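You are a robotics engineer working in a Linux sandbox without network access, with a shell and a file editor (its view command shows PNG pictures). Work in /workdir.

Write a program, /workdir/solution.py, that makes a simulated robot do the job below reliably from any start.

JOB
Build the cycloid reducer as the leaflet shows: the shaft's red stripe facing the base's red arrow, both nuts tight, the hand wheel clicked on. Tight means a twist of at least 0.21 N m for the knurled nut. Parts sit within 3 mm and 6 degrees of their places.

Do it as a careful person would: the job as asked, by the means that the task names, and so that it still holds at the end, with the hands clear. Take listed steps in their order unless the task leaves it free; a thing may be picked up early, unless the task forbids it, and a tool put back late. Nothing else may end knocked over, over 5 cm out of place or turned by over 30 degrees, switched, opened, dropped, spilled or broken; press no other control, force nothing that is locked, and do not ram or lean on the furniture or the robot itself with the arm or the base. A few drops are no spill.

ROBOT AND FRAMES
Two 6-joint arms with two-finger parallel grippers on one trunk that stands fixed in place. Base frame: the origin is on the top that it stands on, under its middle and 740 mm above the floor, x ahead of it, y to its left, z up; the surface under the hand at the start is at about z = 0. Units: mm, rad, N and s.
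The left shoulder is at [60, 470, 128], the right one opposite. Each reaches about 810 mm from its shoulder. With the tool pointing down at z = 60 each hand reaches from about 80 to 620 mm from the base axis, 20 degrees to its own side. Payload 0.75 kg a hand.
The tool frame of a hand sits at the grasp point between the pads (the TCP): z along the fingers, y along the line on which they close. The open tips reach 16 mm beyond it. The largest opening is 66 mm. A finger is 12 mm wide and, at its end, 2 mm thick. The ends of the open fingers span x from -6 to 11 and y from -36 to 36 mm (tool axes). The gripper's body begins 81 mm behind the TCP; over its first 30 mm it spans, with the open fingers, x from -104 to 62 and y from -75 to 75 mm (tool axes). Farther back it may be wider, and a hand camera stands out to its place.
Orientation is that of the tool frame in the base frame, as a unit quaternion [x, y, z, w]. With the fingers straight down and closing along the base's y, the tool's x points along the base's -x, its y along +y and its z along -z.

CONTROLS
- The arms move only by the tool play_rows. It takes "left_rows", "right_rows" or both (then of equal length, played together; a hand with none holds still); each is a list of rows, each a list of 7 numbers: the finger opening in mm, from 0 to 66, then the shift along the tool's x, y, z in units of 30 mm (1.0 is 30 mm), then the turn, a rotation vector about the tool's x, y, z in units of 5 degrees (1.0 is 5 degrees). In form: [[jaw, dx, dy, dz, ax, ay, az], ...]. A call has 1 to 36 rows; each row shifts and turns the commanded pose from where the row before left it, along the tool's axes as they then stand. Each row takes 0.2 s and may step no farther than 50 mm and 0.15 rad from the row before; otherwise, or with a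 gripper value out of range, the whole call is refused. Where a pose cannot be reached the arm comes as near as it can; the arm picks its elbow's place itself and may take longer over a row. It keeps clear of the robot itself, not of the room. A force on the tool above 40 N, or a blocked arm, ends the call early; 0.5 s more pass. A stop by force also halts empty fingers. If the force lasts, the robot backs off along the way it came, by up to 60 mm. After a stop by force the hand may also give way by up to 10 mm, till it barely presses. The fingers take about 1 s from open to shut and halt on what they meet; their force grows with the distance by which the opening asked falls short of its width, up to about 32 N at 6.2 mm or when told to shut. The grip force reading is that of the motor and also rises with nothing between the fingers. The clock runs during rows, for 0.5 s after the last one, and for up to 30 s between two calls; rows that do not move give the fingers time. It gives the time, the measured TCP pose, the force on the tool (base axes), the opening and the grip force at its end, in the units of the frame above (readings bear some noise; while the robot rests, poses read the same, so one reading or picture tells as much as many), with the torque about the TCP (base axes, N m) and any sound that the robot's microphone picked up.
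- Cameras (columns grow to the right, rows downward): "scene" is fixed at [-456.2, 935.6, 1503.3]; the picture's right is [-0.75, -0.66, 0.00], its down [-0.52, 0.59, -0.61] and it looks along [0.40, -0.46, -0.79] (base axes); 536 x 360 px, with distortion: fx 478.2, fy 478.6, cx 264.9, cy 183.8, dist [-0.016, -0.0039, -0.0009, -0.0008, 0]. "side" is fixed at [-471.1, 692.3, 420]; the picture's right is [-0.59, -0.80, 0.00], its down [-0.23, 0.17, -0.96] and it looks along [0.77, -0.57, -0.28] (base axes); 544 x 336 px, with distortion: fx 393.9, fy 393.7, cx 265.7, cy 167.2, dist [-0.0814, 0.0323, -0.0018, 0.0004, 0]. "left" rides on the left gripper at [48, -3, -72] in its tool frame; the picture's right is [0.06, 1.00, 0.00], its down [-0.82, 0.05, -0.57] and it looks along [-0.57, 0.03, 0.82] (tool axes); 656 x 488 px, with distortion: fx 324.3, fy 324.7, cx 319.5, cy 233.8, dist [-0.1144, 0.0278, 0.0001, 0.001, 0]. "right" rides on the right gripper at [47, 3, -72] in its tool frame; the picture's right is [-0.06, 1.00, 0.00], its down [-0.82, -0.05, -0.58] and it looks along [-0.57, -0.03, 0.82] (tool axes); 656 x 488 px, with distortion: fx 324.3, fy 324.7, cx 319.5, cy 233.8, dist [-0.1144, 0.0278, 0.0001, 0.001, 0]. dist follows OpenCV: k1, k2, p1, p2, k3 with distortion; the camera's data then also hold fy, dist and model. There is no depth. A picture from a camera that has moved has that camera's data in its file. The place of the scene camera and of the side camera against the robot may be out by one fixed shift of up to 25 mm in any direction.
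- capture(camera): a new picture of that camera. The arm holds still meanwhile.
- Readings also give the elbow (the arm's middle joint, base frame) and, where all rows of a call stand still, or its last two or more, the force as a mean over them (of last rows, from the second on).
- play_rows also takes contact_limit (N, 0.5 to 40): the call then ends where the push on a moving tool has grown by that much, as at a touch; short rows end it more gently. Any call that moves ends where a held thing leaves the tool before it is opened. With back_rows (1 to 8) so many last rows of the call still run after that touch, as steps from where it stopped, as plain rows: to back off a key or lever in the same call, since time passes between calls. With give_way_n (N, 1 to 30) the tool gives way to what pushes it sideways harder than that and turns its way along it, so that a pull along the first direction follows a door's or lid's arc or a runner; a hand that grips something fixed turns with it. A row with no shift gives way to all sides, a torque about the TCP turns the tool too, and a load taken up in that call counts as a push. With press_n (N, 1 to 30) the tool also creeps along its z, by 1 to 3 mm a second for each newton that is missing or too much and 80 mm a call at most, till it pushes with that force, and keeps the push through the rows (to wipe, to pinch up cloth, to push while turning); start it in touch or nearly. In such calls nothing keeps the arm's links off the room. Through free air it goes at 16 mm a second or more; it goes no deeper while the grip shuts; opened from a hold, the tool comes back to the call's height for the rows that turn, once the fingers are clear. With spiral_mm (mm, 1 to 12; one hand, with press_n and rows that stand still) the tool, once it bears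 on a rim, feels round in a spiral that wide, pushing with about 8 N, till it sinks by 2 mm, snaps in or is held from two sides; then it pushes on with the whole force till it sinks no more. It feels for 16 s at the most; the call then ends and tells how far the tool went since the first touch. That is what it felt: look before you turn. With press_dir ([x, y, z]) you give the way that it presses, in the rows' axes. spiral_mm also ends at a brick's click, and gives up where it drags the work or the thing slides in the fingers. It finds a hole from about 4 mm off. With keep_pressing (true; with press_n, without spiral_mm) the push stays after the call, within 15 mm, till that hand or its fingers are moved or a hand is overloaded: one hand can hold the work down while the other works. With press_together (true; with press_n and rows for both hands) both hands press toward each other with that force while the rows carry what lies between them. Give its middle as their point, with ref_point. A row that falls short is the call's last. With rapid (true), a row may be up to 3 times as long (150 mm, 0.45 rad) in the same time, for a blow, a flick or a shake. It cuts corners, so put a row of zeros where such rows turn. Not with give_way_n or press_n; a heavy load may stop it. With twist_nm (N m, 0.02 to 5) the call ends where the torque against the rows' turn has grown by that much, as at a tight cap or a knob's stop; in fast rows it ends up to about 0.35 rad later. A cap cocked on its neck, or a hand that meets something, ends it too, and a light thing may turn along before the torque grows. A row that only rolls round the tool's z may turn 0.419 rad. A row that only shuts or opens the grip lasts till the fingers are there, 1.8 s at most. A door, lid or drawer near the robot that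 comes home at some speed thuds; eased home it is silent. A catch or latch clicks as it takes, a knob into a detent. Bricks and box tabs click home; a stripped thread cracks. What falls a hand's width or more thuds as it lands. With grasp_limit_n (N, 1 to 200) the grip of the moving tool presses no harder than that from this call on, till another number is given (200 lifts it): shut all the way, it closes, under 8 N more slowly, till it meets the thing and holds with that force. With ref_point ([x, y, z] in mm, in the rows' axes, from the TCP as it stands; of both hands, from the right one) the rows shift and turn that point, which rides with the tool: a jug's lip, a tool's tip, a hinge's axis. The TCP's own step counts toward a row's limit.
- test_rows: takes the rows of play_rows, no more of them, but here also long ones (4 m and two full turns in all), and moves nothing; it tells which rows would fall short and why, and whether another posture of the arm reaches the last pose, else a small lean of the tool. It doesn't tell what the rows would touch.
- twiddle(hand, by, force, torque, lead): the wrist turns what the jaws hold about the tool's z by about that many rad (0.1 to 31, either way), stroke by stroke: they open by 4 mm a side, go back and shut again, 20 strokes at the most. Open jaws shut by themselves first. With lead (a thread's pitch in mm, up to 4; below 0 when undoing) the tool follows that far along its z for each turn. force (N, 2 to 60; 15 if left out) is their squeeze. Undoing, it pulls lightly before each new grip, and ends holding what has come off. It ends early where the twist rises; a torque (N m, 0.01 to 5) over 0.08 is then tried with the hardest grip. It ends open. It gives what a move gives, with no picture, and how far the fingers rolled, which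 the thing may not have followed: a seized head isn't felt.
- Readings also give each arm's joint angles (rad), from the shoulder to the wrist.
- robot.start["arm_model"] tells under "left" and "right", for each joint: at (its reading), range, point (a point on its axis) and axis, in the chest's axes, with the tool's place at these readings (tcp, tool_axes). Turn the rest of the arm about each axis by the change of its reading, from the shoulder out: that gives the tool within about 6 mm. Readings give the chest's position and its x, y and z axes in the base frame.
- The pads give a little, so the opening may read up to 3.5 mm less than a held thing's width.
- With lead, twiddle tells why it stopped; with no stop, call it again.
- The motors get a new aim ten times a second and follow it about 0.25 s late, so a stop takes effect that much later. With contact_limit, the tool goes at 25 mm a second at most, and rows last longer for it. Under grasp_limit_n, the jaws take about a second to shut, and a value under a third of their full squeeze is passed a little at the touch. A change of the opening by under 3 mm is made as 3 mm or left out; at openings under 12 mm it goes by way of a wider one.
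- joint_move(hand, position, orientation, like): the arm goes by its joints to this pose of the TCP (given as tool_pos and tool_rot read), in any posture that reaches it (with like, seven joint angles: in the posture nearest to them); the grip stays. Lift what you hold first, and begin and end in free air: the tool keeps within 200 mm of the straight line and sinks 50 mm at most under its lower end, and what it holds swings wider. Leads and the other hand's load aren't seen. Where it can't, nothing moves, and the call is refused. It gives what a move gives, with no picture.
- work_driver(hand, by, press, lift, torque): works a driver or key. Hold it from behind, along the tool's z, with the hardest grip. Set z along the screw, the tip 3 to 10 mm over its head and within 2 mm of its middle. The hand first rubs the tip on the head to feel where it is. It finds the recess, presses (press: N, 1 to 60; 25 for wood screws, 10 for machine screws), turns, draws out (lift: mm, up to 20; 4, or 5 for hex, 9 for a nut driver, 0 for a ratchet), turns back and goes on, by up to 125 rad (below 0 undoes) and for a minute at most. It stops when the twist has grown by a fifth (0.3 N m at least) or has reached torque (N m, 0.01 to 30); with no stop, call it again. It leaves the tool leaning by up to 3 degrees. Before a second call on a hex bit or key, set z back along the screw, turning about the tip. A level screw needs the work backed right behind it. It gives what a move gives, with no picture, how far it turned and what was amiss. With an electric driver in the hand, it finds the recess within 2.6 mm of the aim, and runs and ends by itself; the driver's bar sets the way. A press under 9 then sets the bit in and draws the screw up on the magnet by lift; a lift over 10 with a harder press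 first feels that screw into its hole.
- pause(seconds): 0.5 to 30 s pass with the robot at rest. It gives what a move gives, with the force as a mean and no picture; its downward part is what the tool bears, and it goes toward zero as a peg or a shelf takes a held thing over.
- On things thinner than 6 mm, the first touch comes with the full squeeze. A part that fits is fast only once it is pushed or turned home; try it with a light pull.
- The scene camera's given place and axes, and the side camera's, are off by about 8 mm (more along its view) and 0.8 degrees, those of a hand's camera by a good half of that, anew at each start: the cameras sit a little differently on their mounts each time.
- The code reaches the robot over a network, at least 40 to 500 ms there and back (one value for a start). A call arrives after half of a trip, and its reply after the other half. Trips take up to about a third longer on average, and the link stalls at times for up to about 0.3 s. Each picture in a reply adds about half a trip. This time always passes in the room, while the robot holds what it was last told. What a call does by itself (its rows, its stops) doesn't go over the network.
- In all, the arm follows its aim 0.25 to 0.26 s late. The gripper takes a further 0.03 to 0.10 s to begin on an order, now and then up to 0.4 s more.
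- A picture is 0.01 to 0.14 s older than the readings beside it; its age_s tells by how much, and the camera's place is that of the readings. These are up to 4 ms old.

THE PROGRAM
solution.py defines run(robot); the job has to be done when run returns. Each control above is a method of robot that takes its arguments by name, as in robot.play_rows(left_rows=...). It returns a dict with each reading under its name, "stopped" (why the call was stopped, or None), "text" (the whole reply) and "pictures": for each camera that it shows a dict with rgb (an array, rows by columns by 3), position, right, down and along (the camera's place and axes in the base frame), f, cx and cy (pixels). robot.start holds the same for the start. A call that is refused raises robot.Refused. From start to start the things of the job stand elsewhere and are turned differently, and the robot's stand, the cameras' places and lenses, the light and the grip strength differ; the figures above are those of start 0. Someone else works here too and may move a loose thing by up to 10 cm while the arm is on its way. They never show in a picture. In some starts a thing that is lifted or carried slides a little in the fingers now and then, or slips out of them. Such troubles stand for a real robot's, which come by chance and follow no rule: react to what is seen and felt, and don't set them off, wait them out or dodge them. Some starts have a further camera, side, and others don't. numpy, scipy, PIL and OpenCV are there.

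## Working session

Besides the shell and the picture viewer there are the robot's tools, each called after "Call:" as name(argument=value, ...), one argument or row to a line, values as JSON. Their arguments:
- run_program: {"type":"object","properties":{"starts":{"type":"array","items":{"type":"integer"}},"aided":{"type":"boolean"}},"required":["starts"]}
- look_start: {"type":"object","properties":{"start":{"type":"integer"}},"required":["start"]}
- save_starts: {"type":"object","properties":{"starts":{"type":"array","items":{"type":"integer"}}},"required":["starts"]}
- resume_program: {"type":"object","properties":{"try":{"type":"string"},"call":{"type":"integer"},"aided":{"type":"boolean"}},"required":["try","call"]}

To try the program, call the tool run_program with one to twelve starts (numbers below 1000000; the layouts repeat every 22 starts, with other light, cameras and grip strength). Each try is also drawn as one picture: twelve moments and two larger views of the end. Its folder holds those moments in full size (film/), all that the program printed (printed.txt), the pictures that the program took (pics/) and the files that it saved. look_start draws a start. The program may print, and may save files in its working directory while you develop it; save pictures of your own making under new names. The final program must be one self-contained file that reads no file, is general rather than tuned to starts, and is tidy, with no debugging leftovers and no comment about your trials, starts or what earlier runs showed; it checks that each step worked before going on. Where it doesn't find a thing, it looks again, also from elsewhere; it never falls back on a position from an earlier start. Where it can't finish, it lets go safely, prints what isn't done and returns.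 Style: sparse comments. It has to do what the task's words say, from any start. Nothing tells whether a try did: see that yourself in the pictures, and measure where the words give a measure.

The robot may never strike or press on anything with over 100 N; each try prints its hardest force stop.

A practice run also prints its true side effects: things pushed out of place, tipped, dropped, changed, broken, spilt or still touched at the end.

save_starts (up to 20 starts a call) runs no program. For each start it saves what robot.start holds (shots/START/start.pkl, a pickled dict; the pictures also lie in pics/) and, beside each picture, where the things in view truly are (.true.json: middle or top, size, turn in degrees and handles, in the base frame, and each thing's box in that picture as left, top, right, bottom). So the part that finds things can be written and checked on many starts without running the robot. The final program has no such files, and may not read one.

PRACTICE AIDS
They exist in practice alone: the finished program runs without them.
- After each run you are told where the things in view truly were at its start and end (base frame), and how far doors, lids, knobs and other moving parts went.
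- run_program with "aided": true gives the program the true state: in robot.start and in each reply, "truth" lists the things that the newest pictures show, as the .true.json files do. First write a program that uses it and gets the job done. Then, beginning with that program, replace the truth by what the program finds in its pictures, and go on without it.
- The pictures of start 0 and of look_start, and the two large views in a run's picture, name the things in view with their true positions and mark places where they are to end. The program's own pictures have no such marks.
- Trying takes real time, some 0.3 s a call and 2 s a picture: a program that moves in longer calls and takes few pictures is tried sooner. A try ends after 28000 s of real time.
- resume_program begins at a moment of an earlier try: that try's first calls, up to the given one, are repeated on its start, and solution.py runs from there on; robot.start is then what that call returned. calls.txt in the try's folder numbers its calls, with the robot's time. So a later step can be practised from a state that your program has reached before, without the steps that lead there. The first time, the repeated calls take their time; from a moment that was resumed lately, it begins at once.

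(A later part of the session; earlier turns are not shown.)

```bash
cd /workdir && cat src/30_arm.py; cat src/40_find.py
```

```text
# ---------------------------------------------------------------- arms

OPEN = 66.0
STICKY = np.array([0, 0, 0.007, 0.004, 0, 0.003])
JOINT_RANGE = np.array([(-2.9, 2.9), (-1.5, 1.38), (0.45, 2.84), (-2.9, 2.9), (0.3, 2.14), (-2.98, 2.98)])


class Arm:
    """One arm. Poses given to it are true ones: it allows for its reading errors and for the joints' friction."""

    def __init__(self, robot, name):
        self.robot, self.name, self.side = robot, name, 1 if name == "left" else -1
        model = robot.start["arm_model"][name]
        points = np.array(model["point"])
        self.shoulder = points[1] + robot.start["chest position"]
        self.links = norm(np.diff([points[1], points[3], points[5], model["tcp"]], axis=0), axis=1)
        self.errors = np.zeros(10)
        self.drag = np.zeros((2, 6))
        self.snaps, self.near_sightings = 0, 0
        self.read(robot.start)
        self.aim, self.lost, self.jaw = self.q.copy(), True, min(OPEN, self.gap)
        picture = robot.start["pictures"][name]
        self.lens = Lens(picture)
        self.listed_mount = self.mount = inv(self.fk(self.q)) @ camera_pose(picture)
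        self.mount_fits = []
        self.check_mount(View(self, picture))

    def fk(self, q):
        upper = rz(q[0]) @ ry(q[1])
        fore = upper @ ry(q[2])
        hand = fore @ rz(q[3]) @ ry(q[4]) @ rz(q[5])
        return frame(self.shoulder + self.links @ [upper[:, 2], fore[:, 2], hand[:, 2]], hand)

    def ik(self, T):
        upper, fore, hand = self.links
        w = T[:3, 3] - hand * T[:3, 2] - self.shoulder
        elbow = math.acos(np.clip((w @ w - upper ** 2 - fore ** 2) / (2 * upper * fore), -1, 1))
        waist = math.atan2(w[1], w[0])
        shoulder = (math.atan2(math.hypot(w[0], w[1]), w[2])
                    - math.atan2(fore * math.sin(elbow), upper + fore * math.cos(elbow)))
        R = (rz(waist) @ ry(shoulder + elbow)).T @ T[:3, :3]
        return np.array([waist, shoulder, elbow, math.atan2(R[1, 2], R[0, 2]), math.acos(np.clip(R[2, 2], -1, 1)),
                         math.atan2(R[2, 1], -R[2, 0])])

    @staticmethod
    def load(q):
        """Roughly the weight that bears on each joint."""
        pitch = q[1] + q[2]
        hand = ry(pitch) @ rz(q[3]) @ ry(q[4])
        elbow = math.sin(pitch) + 0.25 * hand[0, 2]
        return np.array([0, elbow + 1.4 * math.sin(q[1]), elbow, -math.sin(pitch) * hand[1, 2], -hand[2, 0], 0])

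    def bend(self, q, errors=None):
        errors = self.errors if errors is None else errors
        return errors[:6] + np.r_[0, errors[6:], 0] * self.load(q)

    def true_pose(self, q, errors=None):
        return self.fk(q + self.bend(q, errors))

    def joints(self, T):
        q = self.ik(T)
        return q - self.bend(q - self.bend(q))

    def slack(self, T):
        """Radians by which the joints keep inside their ranges at this pose."""
        q = self.joints(T)
        return min((q - JOINT_RANGE[:, 0]).min(), (JOINT_RANGE[:, 1] - q).min())

    def read(self, reply):
        self.reply = reply
        self.snaps += any(sound in str(reply.get("heard")) for sound in ("snap", "click"))
        turn = Rotation.from_quat(reply[self.name + "_tool_rot"]).as_matrix()
        self.q = self.ik(frame(reply[self.name + "_tool_pos"], turn))
        self.gap = reply[self.name + "_finger_gap"]
        return reply

    @property
    def pose(self):
        return self.true_pose(self.q)

    @property
    def torque(self):
        """N m against a clockwise turn, seen from above."""
        return self.reply[self.name + "_wrist_torque"][2]

    def look(self):
        return View(self, self.robot.capture(camera=self.name)["pictures"][self.name])

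    def eased(self, T):
        """The pose, tipped outward about the TCP as far as the arm needs to reach it."""
        tip = tipped(T[:3, 3] - self.shoulder, 0.02)
        for _ in range(45):
            q = self.joints(T)
            if q[2] > JOINT_RANGE[2, 0] and q[4] < JOINT_RANGE[4, 1]:
                break
            T = frame(T[:3, 3], tip @ T[:3, :3])
        return T

    def arc(self, A, B):
        """Poses from A to B on a swing about the waist, the wrist rolling the way that its range allows."""
        def spun(T, waist, roll):
            return frame(self.shoulder, rz(waist)) @ frame(-self.shoulder) @ T @ frame(R=rz(roll))
        a, b = self.ik(A)[[0, 5]], self.ik(B)[[0, 5]]
        A0, B0 = spun(A, *-a), spun(B, *-b)
        spin = rotvec(A0[:3, :3].T @ B0[:3, :3])
        radius = max(norm(T[:2, 3] - self.shoulder[:2]) for T in (A, B))
        length = math.hypot(norm(B0[:3, 3] - A0[:3, 3]), radius * (b[0] - a[0]))
        n = int(max(length / 38, (norm(spin) + abs(b[0] - a[0] - b[1] + a[1])) / 0.125, abs(b[1] - a[1]) / 0.2)) + 1
        poses = []
        for t in np.r_[(np.arange(n) + 0.4) / n, 1 - 0.15 / n, 1]:
            T = frame(A0[:3, 3] + t * (B0[:3, 3] - A0[:3, 3]), A0[:3, :3] @ rotation(t * spin))
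            poses.append(self.eased(spun(T, *(a + t * (b - a)))))
        return poses

    def lag(self, q):
        """How far each joint trails its aim when it rises (first row) and when it falls."""
        weight = self.load(q)[1]
        middle = np.array([0, 13.4 * weight, 5.5, 0, 0, 0])
        half = np.array([3, 7 + 7 * abs(weight), 8, 2.5, 4, 3])
        return np.array([middle - half, middle + half]) / 1000 + self.drag

    def send(self, rows, **options):
        """Plays rows; False if they were cut short, which leaves the commanded pose unknown."""
        for i in range(0, len(rows), 36):
            part = [[float(v) for v in row] for row in rows[i:i + 36]]
            reply = self.read(self.robot.play_rows(**{self.name + "_rows": part}, **options))
            if reply["stopped"] or "out of reach" in reply["text"] or "press_n" in options:
                self.aim, self.lost = self.q - self.lag(self.q).mean(0), True
                return False
        return True

    def allowed(self, aim):
        """The aim, moved out of the space that the robot guards round this arm's foot."""
        T = self.fk(aim)
        out = (T[:3, 3] - self.shoulder)[:2]
        short = np.interp(T[2, 3], (15, 40), (116, 132)) / norm(out) - 1
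        return aim if short <= 0 else self.ik(shifted(T, *(short * out)))

    def play(self, aims, jaws=None, **options):
        rows, T = [], self.fk(self.aim)
        for aim, jaw in zip(map(self.allowed, aims), jaws or [self.jaw] * len(aims)):
            for step in between(T, self.fk(aim), 49, 0.145):
                d = untwist(inv(T) @ step)
                rows.append([jaw, *d[:3] / 30, *d[3:] / 5])
                T = step
            self.aim, self.jaw = aim, jaw
        return self.send(rows, **options)

    def roll(self, to, step, jaw, **options):
        """Sets the fingers, then turns the last joint alone."""
        if self.lost:
            self.resync()
        way = to - self.aim[5]
        n = int(abs(way) / step) + 1
        rows = [[jaw, 0, 0, 0, 0, 0, 0]] * (jaw != self.jaw) + [[jaw, 0, 0, 0, 0, 0, math.degrees(way / n) / 5]] * n
        self.aim, self.jaw = np.r_[self.aim[:5], to], jaw
        return self.send(rows, **options)

    def press(self, force, rows=3, **options):
        """Pushes straight down by feel."""
        self.send([[self.jaw, 0, 0, 0, 0, 0, 0]] * rows, press_n=force, press_dir=(-self.pose[2, :3]).tolist(), **options)

    def shove(self, rows):
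        """Drives straight down against what it touches, till the robot's force limit ends the move."""
        self.send([[self.jaw, *(-0.2 * self.pose[2, :3]), 0, 0, 0]] * rows)
        self.lost = True

    def resync(self):
        """Makes the commanded pose known again."""
        self.aim = self.q - self.lag(self.q).mean(0)
        T = self.fk(self.aim)
        try:
            self.read(self.robot.joint_move(hand=self.name, position=T[:3, 3].tolist(),
                                            orientation=Rotation.from_matrix(T[:3, :3]).as_quat().tolist()))
        except self.robot.Refused:
            self.aim = self.q.copy()
        self.lost = False

    def lead(self, goals):
        """Aims that pull the joints through these angles against their friction."""
        aims, at, trail = [], self.q, self.q - self.aim
        for q in goals:
            lag = self.lag(q)
            trail = np.where(q > at + 0.0008, lag[0], np.where(q < at - 0.0008, lag[1], np.clip(trail, *lag)))
            at = np.where(abs(q - at) > 0.0008, q, at)
            aims.append(at - trail)
        return aims

    def paced(self, goals):
        """More steps where the elbow is nearly straight: its speed there would read as a large force."""
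        path = [self.q]
        for q in goals:
            n = int(abs(q[2] - path[-1][2]) / (0.26 * math.sin(max(q[2] + path[-1][2], 0.4) / 4))) + 1
            path += list(np.linspace(path[-1], q, n + 1)[1:])
        return path[1:]

    def track(self, goals, jaw=None, jaw_after=0):
        """Moves through these joint angles and comes to rest; False if the move was cut short."""
        if self.lost:
            self.resync()
        aims, jaw_after = self.lead(self.paced(goals)), len(self.paced(goals[:jaw_after]))
        aims += [aims[-1], aims[-1], goals[-1] - self.lag(goals[-1]).mean(0)]
        return self.play(aims, [self.jaw if jaw is None or i < jaw_after else jaw for i in range(len(aims))])

    def follow(self, poses, jaw=None, jaw_after=0):
        return self.track([self.joints(T) for T in poses], jaw, jaw_after)

    def swung(self, q, point, z):
        """These joint angles with the shoulder turned so that a point of the tool is at the height z."""
        q = q.copy()
        for _ in range(2):
            at = apply(self.true_pose(q), point)
            q[1] += (at[2] - z) / norm(at[:2] - self.shoulder[:2])
        return q

    def dip(self, point, z):
        """Brings a point of the tool to a height by the shoulder alone; friction keeps the other joints exact."""
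        start = apply(self.pose, point)[2]
        return self.track([self.swung(self.q, point, h) for h in np.linspace(start, z, 2 + int(abs(start - z) / 3))[1:]])

    def settle(self, goal, point=(0, 0, 16), within=1.2, above=0.0, height=2.0, yaw=1.0, tries=3):
        """Corrects by the readings till a dip by `above` would put a point of the tool where `goal` has it."""
        target, wanted, fine = apply(goal, point), self.joints(goal), np.eye(6)[[0, 1, 4]]
        for _ in range(tries):
            landed = self.true_pose(self.swung(self.q, point, target[2]))
            high = apply(self.pose, point)[2] - target[2] - above
            turn = np.degrees(rotvec(landed[:3, :3] @ goal[:3, :3].T))
            note("    settle", apply(landed, point)[:2] - target[:2], high, turn)
            if norm(apply(landed, point) - target) < within and abs(high) < height and norm(turn) < 1 and abs(turn[2]) < yaw:
                break
            q = np.where(abs(wanted - self.q) < STICKY, self.q, wanted)
            at = np.array([apply(self.true_pose(q + d), point) for d in (0, *fine / 1000)])
            q = self.swung(q + np.linalg.solve((at[1:] - at[0]).T, target - at[0]) @ fine / 1000, point, target[2] + above)
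            if abs(q[1] - self.q[1]) * norm(target[:2] - self.shoulder[:2]) < height:
                q[1] = self.q[1]
            error = q - self.q
            if not self.track([q]):
                return False
            self.drag[(error < 0).astype(int), np.arange(6)] += (abs(error) > 0.0008) * np.clip(0.5 * (self.q - q), -0.003, 0.003)
            self.drag = np.clip(self.drag, -0.012, 0.012)
        return True

    def glide(self, goal, step=8.0, jaw=None):
        return self.follow([self.eased(T) for T in between(self.pose, goal, step)], jaw)

    def grip(self, jaw, **options):
        return self.play([self.aim], [jaw], **options)

    def release(self, jaw, rise):
        """Stops pushing, opens and rises."""
        if self.lost:
            self.resync()
        slack = self.q - self.lag(self.q).mean(0)
        self.play([slack] * 3, [self.jaw, self.jaw, jaw])
        return self.glide(shifted(self.pose, z=rise), 10)

    def check_mount(self, view):
        """Refines where the camera sits by the fingers' outline."""
        shifts = sorted(itertools.product((-4, 0, 4), (-4, 0, 4), (-8, 0, 8)), key=norm)
        spread = (5, 3, 5, 0.3, 0.3, 0.3)
        starts = [(*s, 0, 0, 0) for s in (shifts[:1] if self.mount_fits else shifts)]
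        fit = view.search(Fingers(view.gap), view.tool, spread, starts, 0.9, (14, 10, 6, 4, 3, 2))
        if fit.score > 0.8:
            self.mount_fits.append(untwist(inv(self.listed_mount) @ inv(fit.pose) @ view.camera))
            self.mount = self.listed_mount @ twist(np.median(self.mount_fits, axis=0))


# ---------------------------------------------------------------- finding things

def tints(view):
    """Per pixel, against the table's own colour: log green/red, log blue/green and log brightness."""
    if view.tints is None:
        r, g, b = np.moveaxis(2 * np.log(view.soft), 2, 0)
        tint = np.dstack([g - r, b - g, g])
        some = tint[::4, ::4][view.hidden[::4, ::4] == 0]
        teal = some[(some[:, 0] > 0.22) & (abs(some[:, 1]) < 0.3)]
        view.tints = tint - np.median(teal if len(teal) > 200 else some, axis=0)
    return view.tints


def foreign(view):
    """From -1 on the bare table to 1 on anything else."""
    tint = tints(view)
    return np.clip((np.hypot(tint[..., 0], tint[..., 1]) - 0.25) / 0.1, -1, 1).astype(np.float32)


def plan_view(view, values, z, step=4):
    """A picture's values laid out on the level z, 0 where it shows nothing; and the places of the cells."""
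    eye = view.camera[:3, 3]
    offsets = np.arange(-500, 501, step)
    grid = np.dstack([*np.meshgrid(eye[0] + offsets, eye[1] + offsets), np.full((len(offsets),) * 2, z)])
    X = apply(inv(view.camera), grid.reshape(-1, 3))
    uv = view.lens.project(X)
    shown = (view.shows(uv) & (X[:, 2] > 0.5 * norm(X[:, :2], axis=1))).reshape(grid.shape[:2])
    laid = cv2.remap(values, uv.reshape(*shown.shape, 2).astype(np.float32), None, cv2.INTER_LINEAR)
    return laid * shown, grid


def find_rectangle(view, values, length, width, z):
    """Where something of this size stands out best from the table around it: pose and merit up to 2."""
    laid, grid = plan_view(view, values, z)
    x, y = np.meshgrid(*[np.arange(-160, 161, 4)] * 2)
    best = (0, None)
    for yaw in np.radians(np.arange(0, 180, 5)):
        out = np.maximum(abs(x * math.cos(yaw) + y * math.sin(yaw)) - length / 2,
                         abs(y * math.cos(yaw) - x * math.sin(yaw)) - width / 2)
        inside, band = out < -2, (out > 6) & (out < 26)
        kernel = (inside / inside.sum() - band / band.sum()).astype(np.float32)
        merit = cv2.filter2D(laid, -1, kernel, borderType=cv2.BORDER_CONSTANT)
        i = np.unravel_index(merit.argmax(), merit.shape)
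        if merit[i] > best[0]:
            best = (merit[i], frame((*grid[i][:2], 0), rz(yaw)))
    return best[1], best[0]


def nearby(step):
    return [(x * step, y * step, 0, 0, 0, 0) for x, y in sorted(itertools.product((0, -1, 1), repeat=2), key=norm)]


def find_base(view, shape):
    """The base's fit in a picture, from no knowledge of its place; None if it isn't there."""
    middle, merit = find_rectangle(view, foreign(view), 200, 144, 10)
    if merit < 0.9:
        return None
    fits = []
    for turn in (0, math.pi):
        guess = middle @ frame(R=rz(turn)) @ frame((0, 6, 0))
        rough = view.search(shape, guess, (10, 10, 10, 2, 2, 4), nearby(6), 0.75)
        fits.append(view.fit(shape, rough.pose, (10, 10, 20, 5, 5, 4), (4, 3, 2, 2)))
    fit = max(fits, key=lambda f: f.score)
    return fit if fit.score > 0.6 and fit.count > 200 else None


class Sighting:
    """The base as one picture shows it, in the camera's frame."""

    def __init__(self, view, fit):
        self.arm, self.q, self.seen, self.score = view.arm, view.q, inv(view.camera) @ fit.pose, fit.score
        doubt = np.linalg.inv(fit.information + 1e-4 * np.eye(6)) + np.diag([0.3, 0.3, 0.3, 0.1, 0.1, 0.1]) ** 2
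        self.weight = np.linalg.cholesky(np.linalg.inv(doubt)).T

    def base(self, errors=None):
        return self.arm.true_pose(self.q, errors) @ self.arm.mount @ self.seen


def majority(sightings):
    """The largest group of sightings that roughly agree: one that shows only part of the base may have it turned round."""
    poses = [s.base(np.zeros(10)) for s in sightings]
    groups = [[s for s, B in zip(sightings, poses) if norm(untwist(inv(A) @ B) / np.repeat((120, 30), 3)) < 1] for A in poses]
    return max(groups, key=lambda group: sum(s.score for s in group))


def calibrate(arms, sightings):
    """Fits the arms' reading errors so that the sightings agree on one level base; returns its pose."""
    spread, sightings = np.radians([0.5, 0.6, 0.6, 2, 2.5, 2.5, 0.2, 0.2, 0.6, 0.6]), majority(sightings)
    first = sightings[0].base()

    def unpack(x):
        return ({arm: x[3 + 10 * i:13 + 10 * i] * spread for i, arm in enumerate(arms)},
                frame((first[0, 3] + x[0], first[1, 3] + x[1], 0), rz(heading(first) + x[2] / 50)))

    def misses(x):
        errors, base = unpack(x)
        return np.concatenate([x[3:], *(s.weight @ untwist(inv(base) @ s.base(errors[s.arm])) for s in sightings)])

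    errors, base = unpack(least_squares(misses, np.zeros(3 + 10 * len(arms)), loss="soft_l1", f_scale=2).x)
    for arm in arms:
        arm.errors = errors[arm]
    return base
```

```bash
cd /workdir && cat src/41_spot.py; cat tmp/driver.py; cat tmp/drops.py; cat dev/build.py
```

```text
def colour_masks(view):
    u, v, light = np.moveaxis(tints(view), 2, 0)
    red = (u < -0.9) & (v > -0.3)
    grey = (u < -0.24) & (abs(v) < 0.22) & ~red
    plate = view.plate & grey
    if plate.any():
        plate &= light < np.median(light[plate]) + 0.35
    grey, table = grey & ~plate, plate | (np.hypot(u, v) < 0.25)
    masks = dict(red=red, yellow=(v < -0.25) & (u < -0.05), green=(v < -0.25) & (u >= -0.05), blue=(v > 0.2) & ~red,
                 grey=grey, dark=grey & (light < 0.25), white=grey & (light > 0.1), steel=grey | red, table=table)
    return {name: mask & (view.hidden == 0) for name, mask in masks.items()}


def seeds(view, mask, kind, z):
    """Places where a patch of a part's colour and size lies at the height z."""
    if kind is BAR:
        middle, merit = find_rectangle(view, np.where(view.plate, 2.0 * mask - 1, foreign(view)).astype(np.float32), 188, 40, 20)
        return [middle[:2, 3]] if merit > 0.9 else []
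    laid, grid = plan_view(view, mask.astype(np.float32), z, 2.5)
    size = kind.radius / 2.5
    dense = cv2.GaussianBlur(laid, (0, 0), 0.7 * size)
    if kind is TUBE:
        labels, count = ndimage.label(dense > 0.3)
        return [grid[labels == i][:, :2].mean(0) for i in range(1, count + 1)]
    merit = dense - cv2.GaussianBlur(laid, (0, 0), 1.5 * size)
    return grid[(merit == ndimage.maximum_filter(merit, int(size) * 2 + 1)) & (merit > 0.22 * kind.share)][:, :2]


def table_around(view, masks, kind, pose, gap):
    """The share of bare table on a band round a part."""
    def grown(by):
        return view.silhouette(kind.shape.solids + (0, 0, by, 0, 0), pose) > 0
    band = grown(gap + 5) & ~grown(gap) & (view.hidden == 0)
    return masks["table"][band].mean() if band.any() else 0


def redness(view, pose):
    """From 0 to 1: how red the picture is where a shaft at this pose shows its marks."""
    marks = SHAFT_MARKS[unhidden(SHAFT_MARKS, apply(inv(pose), view.camera[:3, 3]), SHAFT.shape.solids)]
    uv = view.pixels(apply(pose, marks))
    col, row = np.round(uv[view.shows(uv)]).astype(int).T
    return (np.clip((-tints(view)[row, col, 0] - 0.45) / 0.3, 0, 1).sum() + 0.3) / (len(col) + 1)


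def fit_upright(view, kind, guess):
    """A part's fit near a place, whichever way it is turned."""
    reach = float(np.clip(1500 / norm(guess[:3, 3] - view.camera[:3, 3]), 4, 10))
    spread, reaches = (6, 6, 1, 0, 0, 10 if kind.symmetry else 0), (reach, 4, 3, 2, 2)
    if kind is SHAFT:
        cam = view.search(SHAFT_CAM, guess, (6, 6, 1, 0, 0, 0), nearby(4), 0.8, reaches).pose
        fits = [view.fit(kind.shape, cam @ frame(R=rz(a)) @ frame((0, THROW, 0)), (2, 2, 1, 0, 0, 8), (3, 2, 2)) for a in YAWS]
        return max(fits, key=lambda f: f.score + 0.5 * redness(view, f.pose))
    if kind.symmetry:
        turns = np.radians(np.arange(0, 360 / kind.symmetry, 10.3))
        guess = max((view.fit(kind.shape, guess @ frame(R=rz(a)), spread, reaches[:4]) for a in turns), key=lambda f: f.score).pose
    return view.search(kind.shape, guess, spread, nearby(min(4, kind.radius / 3)), 0.8, reaches)


def agreement(view, masks, kind, pose):
    """From 0 to 1: how well a part at this pose accounts for a patch on the table."""
    body = (view.silhouette(kind.shape.solids, pose) > 0) & (view.hidden == 0)
    around = view.silhouette(kind.shape.solids + (0, 0, 8, -8, 8), pose) > 0
    return (body & ~masks["table"]).sum() / ((body | around & masks[kind.colour]).sum() + 1)


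def lay_on_patch(view, masks, kind, guess, rest):
    """The poses near a place, one in each quarter turn, in which a part lying as in `rest` best covers its colour."""
    evidence = np.select([masks[kind.colour], masks["table"], view.hidden == 0], [1, -1, 0.2])
    moves = np.vstack([np.diag((1, 1, 45 / kind.height ** 0.7)) * s for s in (1, -1)])

    def pose(x):
        return guess @ twist((*x[:2], 0, 0, 0, x[2])) @ rest

    def covered(x):
        return evidence[view.silhouette(kind.shape.solids, pose(x)) > 0].sum()

    def climb(x):
        for step in (4, 2, 1):
            for _ in range(5):
                x, before = max([x, *(x + step * moves)], key=covered), x
                if x is before:
                    break
        return x

    return [pose(climb(max((np.array([0, 0, a + b]) for b in range(0, 90, 10)), key=covered))) for a in range(0, 360, 90)]


def fit_loosely(view, kind, pose):
    """A part's fit near a pose, free to lean."""
    middle = frame((0, 0, kind.middle))
    spread = (3, 3, 8, 10, 5, 5) if kind in (BAR, DISC) else (3, 3, 3, 10, 10, 0)
    fit = view.fit(Posed(kind.whole, inv(middle)), pose @ middle, spread, (7, 5, 4, 3, 2, 2))
    return Fit(fit.pose @ inv(middle), fit.x, fit.score)


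def fit_stray(view, masks, kind, guess):
    """A part's fit near a place, however it lies."""
    def best(fits):
        return max((Fit(f.pose, None, f.score * agreement(view, masks, kind, f.pose) ** 0.5) for f in fits), key=lambda f: f.score)

    rests = [kind.laid(ry(math.radians(lean)) @ rz(i * math.pi / 2)) for i, lean in enumerate(kind.leans)]
    poses = [pose for rest in rests for pose in lay_on_patch(view, masks, kind, guess, rest)]
    fits = [fit_loosely(view, kind, pose) for pose in poses]
    if kind is SHAFT:  # it is shiny: the pose goes by its patch, and its few edges only vouch for it
        vouched = min(0.9, 1.8 * max(fit.score for fit in fits))
        fits = [Fit(pose, None, vouched) for pose in poses]
    elif fits:
        found = best(fits).pose
        middle = apply(found, (0, 0, kind.height / 2))
        turned = [frame(middle, rz(a)) @ frame(-middle) @ found for a in (-0.25, 0, 0.25, math.pi)]
        fits += [fit_loosely(view, kind, shifted(pose, *step[:2])) for pose in turned for step in nearby(3)[:5]]
    poses = [fit_upright(view, kind, shifted(guess, z=z)).pose for z in ((0,) if kind.leans else (0, 10, 25))]
    if not kind.leans:
        poses += [poses[1] @ frame(R=tipped(polar(1, a), 16 / kind.radius)) for a in YAWS[::4]]
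    return best(fits + [fit_loosely(view, kind, fit_loosely(view, kind, pose).pose) for pose in poses])


def judge(view, masks, kind, pose):
    """From 0 to 1: how well colour and surroundings speak for this part at this pose."""
    shown = (view.silhouette(kind.shape.solids, pose) > 0) & (view.hidden == 0)
    in_sight = view.shows(view.pixels(apply(pose, kind.shape.fixed[:, :3]))).mean()
    if in_sight < 0.6 or not shown.any() or (kind.colour != "blue" and masks["blue"][shown].mean() > 0.12):
        return 0
    merit = min(1, masks[kind.colour][shown].mean() / kind.share) * min(1, in_sight / 0.85)
    if kind is SHAFT and pose[2, 2] > 0.9:
        merit *= min(1, 0.5 + redness(view, pose))
    return merit * min(1, table_around(view, masks, kind, pose, 8 if kind is BAR else 2) / 0.6)


def guesses(view, masks, kind, levels, expected):
    """Where a part may be, on the `levels` of each place; with `expected`, only near that place."""
    places = list(seeds(view, masks[kind.colour], kind, kind.middle))
    if expected is not None:
        places = [at for at in places if norm(at - expected) < 20] + [expected]
    for guess in (frame((*at, level)) for at in places for level in levels(at)):
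        way = guess[:3, 3] - view.camera[:3, 3]
        steep = norm(way[:2]) < -1.4 * way[2] or norm(way) < 200
        if norm(way) < 580 and steep and table_around(view, masks, kind, guess, 8) > 0.3:
            yield guess


def spot_parts(view, kinds, expected=None):
    """The upright parts of these kinds that a picture shows on the table."""
    masks = colour_masks(view)
    fits = [(kind, fit_upright(view, kind, guess)) for kind in kinds
            for guess in guesses(view, masks, kind, lambda at: {kind.level, 0}, expected)]
    spots = [Part(kind, fit.pose, fit.score * judge(view, masks, kind, fit.pose)) for kind, fit in fits]
    return [spot for spot in spots if spot.merit > 0.45]


def spot_strays(view, kind, levels, expected=None):
    """The parts of this kind that a picture shows in any pose."""
    masks = colour_masks(view)
    if kind is BEARING:
        masks["blue"] |= masks["grey"]  # on its rim it shows only steel
    if kind is NUT:
        masks["table"] &= view.plate | (tints(view)[..., 2] > -1.2)  # its faces mirror the table, darkly
    fits = [fit_stray(view, masks, kind, guess) for guess in guesses(view, masks, kind, levels, expected)]
    spots = [Part(kind, fit.pose, fit.score * judge(view, masks, kind, fit.pose)) for fit in fits]
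    return [spot for spot in spots if spot.merit > 0.45]


def find_leaflet(views):
    """Upright cylinders that hold the leaning leaflet: found by the white strip whose foot borders on the table."""
    xs, ys = np.arange(400, 720, 5), np.arange(-600, 600, 5)
    grid = np.dstack([*np.meshgrid(xs, ys), np.zeros((len(ys), len(xs)))]).reshape(-1, 3)
    white, table = np.zeros((2, len(grid)), bool)
    for view in views:
        uv = view.pixels(grid)
        shown = view.shows(uv) & (apply(inv(view.camera), grid)[:, 2] > 100)
        col, row = np.round(uv[shown]).astype(int).T
        white[shown] |= colour_masks(view)["white"][row, col]
        table[shown] |= foreign(view)[row, col] < -0.9
    shape = (len(ys), len(xs))
    labels, count = ndimage.label(ndimage.binary_opening(
        ndimage.binary_closing(white.reshape(shape), iterations=3) & ~table.reshape(shape), iterations=2))
    if count == 0:
        return np.zeros((0, 5))
    sheet = labels == np.bincount(labels.ravel())[1:].argmax() + 1
    y, x = ys[sheet.any(1)], xs[sheet.argmax(1)][sheet.any(1)]
    pairs = [(i, j) for i in range(0, len(y), 3) for j in range(i + 8, len(y), 3)]
    slopes = [(i, (x[j] - x[i]) / (y[j] - y[i])) for i, j in pairs]
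    straight = [(abs(x - x[i] - s * (y - y[i])) < 9) for i, s in slopes if abs(s) < 0.8]
    if not straight:
        return np.zeros((0, 5))
    foot = max(straight, key=np.sum)
    slope, offset = np.polyfit(y[foot], x[foot], 1)
    back = np.array([1, -slope]) / math.hypot(1, slope)
    return np.array([(*((offset + slope * t, t) + back * d), 20, 0, 1.45 * (d - 5))
                     for t in np.arange(y[foot].min() + 5, y[foot].max() + 10, 20) for d in range(20, 190, 20)])

import os; os.environ['OMP_NUM_THREADS']=os.environ['OPENBLAS_NUM_THREADS']='1'
import sys; sys.path.insert(0,'/workdir/dev')
import core
def run(robot):
    r=core.REC[0]=core.Rec(robot)
    try: core.run(r)
    finally: r.save()
import os; os.environ['OMP_NUM_THREADS']=os.environ['OPENBLAS_NUM_THREADS']='1'
import sys; sys.path.insert(0,'/workdir/dev')
import core
from core import *
class Done(Exception): pass
DROP=[]; DROPPED=[]
_go=Cell.go
def go(self,arm,goal,jaw=None,load=None):
    if load is None or not DROP: return _go(self,arm,goal,jaw,load)
    up,onward=self.route(arm,goal,arm.jaw,load); P=up+onward; k=min(DROP.pop(),len(P)-1)
    arm.follow(P[:k+3],min(66,arm.gap+8),jaw_after=k); arm.grip(0); DROPPED.append(1)
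    note('DROP at',P[k][:3,3],'row',k); raise Trouble('dropped')
Cell.go=go
_take=Job.take
def take(self,part,*a):
    if DROPPED and not part.astray and part.kind is KIND[0]: raise Done()
    if part.astray: FORCE.clear()
    return _take(self,part,*a)
Job.take=take
Job.true_shaft=lambda s,w:None
FORCE=[]; KIND=[None]
_sg=Planner.stray_grasps
def stray_grasps(part):
    G=list(_sg(part)); E=[g for g in G if gripped(part.kind,g[0],g[1])[1]!=part.kind.width]
    return E if FORCE and E and len(part.tried)==1 else G
Planner.stray_grasps=staticmethod(stray_grasps)
_choose=Job.choose
def choose(self,free):
    if not DROPPED: return _choose(self,free)
    same=[p for p in self.loose if p.kind is free[0].kind][:-1]; hide=Kind('x',free[0].kind.shape,'',0,free[0].kind.middle,1,1)
    for p in same: p.kind=hide
    try: return _choose(self,free)
    finally:
        for p in same: p.kind=free[0].kind
Job.choose=choose
ORDER=[ROLLER,SHAFT,TUBE,BAR,BUSH,NUT,ROLLER,BEARING,GUIDE,DISC,WHEEL]
def run(robot):
    r=core.REC[0]=core.Rec(robot); seed=int(abs(robot.start['left_tool_pos'][0]*10+robot.start['right_tool_pos'][1]*70)); rng=np.random.default_rng(seed)
    try:
        job=Job(r)
        for _ in range(3):
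            try: job.survey(); break
            except job.mishaps as t: note("TROUBLE",t)
        dump_job(job)
        for i in range(5):
            kind=ORDER[(seed+i)%len(ORDER)]; seat=[s for st in job.steps for s in st if s.kind is kind][0]
            DROP[:]=[int(rng.choice([4,5,5,6,8,10,13,15]))]; FORCE[:]=[1]*(rng.random()<0.5); KIND[0]=kind; DROPPED.clear(); note('#### trial',kind.name); res='FAILED'; seen=[]
            for _ in range(10):
                try:
                    if job.hold: job.free_hands()
                    else: job.step([seat])
                except Done: res='RECOVERED'; break
                except job.mishaps as t:
                    note('TROUBLE',t)
                    if str(t).startswith('no ') or seen.count(str(t))>1: break
                    seen.append(str(t))
                finally: dump_job(job)
            note('####',res,kind.name); print(res,kind.name)
            if job.hold: job.hold.release(); job.hold=None
    finally: r.save()
"""src/*.py -> one file without the dev notes"""
import ast,glob,re,sys
parts=[open(f).read().strip('\n') for f in sorted(glob.glob('/workdir/src/*.py'))]
text='\n\n\n'.join(parts)+'\n'
lines=text.split('\n'); drop=set()
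for n in ast.walk(ast.parse(text)):
    if isinstance(n,ast.Expr) and isinstance(n.value,ast.Call) and getattr(n.value.func,'id','') in('note','dump_job'):
        drop|=set(range(n.lineno-1,n.end_lineno))
out='\n'.join(l for i,l in enumerate(lines) if i not in drop)
out=re.sub(r'\n{4,}','\n\n\n',out)
tree=ast.parse(out)
# unused locals, globals, attributes, methods
names=[n.id for n in ast.walk(tree) if isinstance(n,ast.Name) and isinstance(n.ctx,ast.Load)]
attrs=[n.attr for n in ast.walk(tree) if isinstance(n,ast.Attribute) and isinstance(n.ctx,ast.Load)]
for f in ast.walk(tree):
    if isinstance(f,ast.FunctionDef):
        st={n.id for n in ast.walk(f) if isinstance(n,ast.Name) and isinstance(n.ctx,ast.Store)}|{a.arg for a in f.args.args}
        ld={n.id for n in ast.walk(f) if isinstance(n,ast.Name) and isinstance(n.ctx,ast.Load)}
        for v in st-ld-{'_','self'}: print('unused local',f.name,v)
        if f.name not in names+attrs and f.name not in('run','__init__'): print('unused def',f.name)
    if isinstance(f,ast.Attribute) and isinstance(f.ctx,ast.Store) and f.attr not in attrs: print('unused attr',f.attr)
for n in tree.body:
    if isinstance(n,ast.Assign):
        for v in ast.walk(n.targets[0]):
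            if isinstance(v,ast.Name) and v.id not in names: print('unused global',v.id)
open(sys.argv[1],'w').write(out); print(len(out.split('\n')),'lines; longest',max(map(len,out.split('\n'))), 'over 130:',sum(len(l)>130 for l in out.split('\n')))
```

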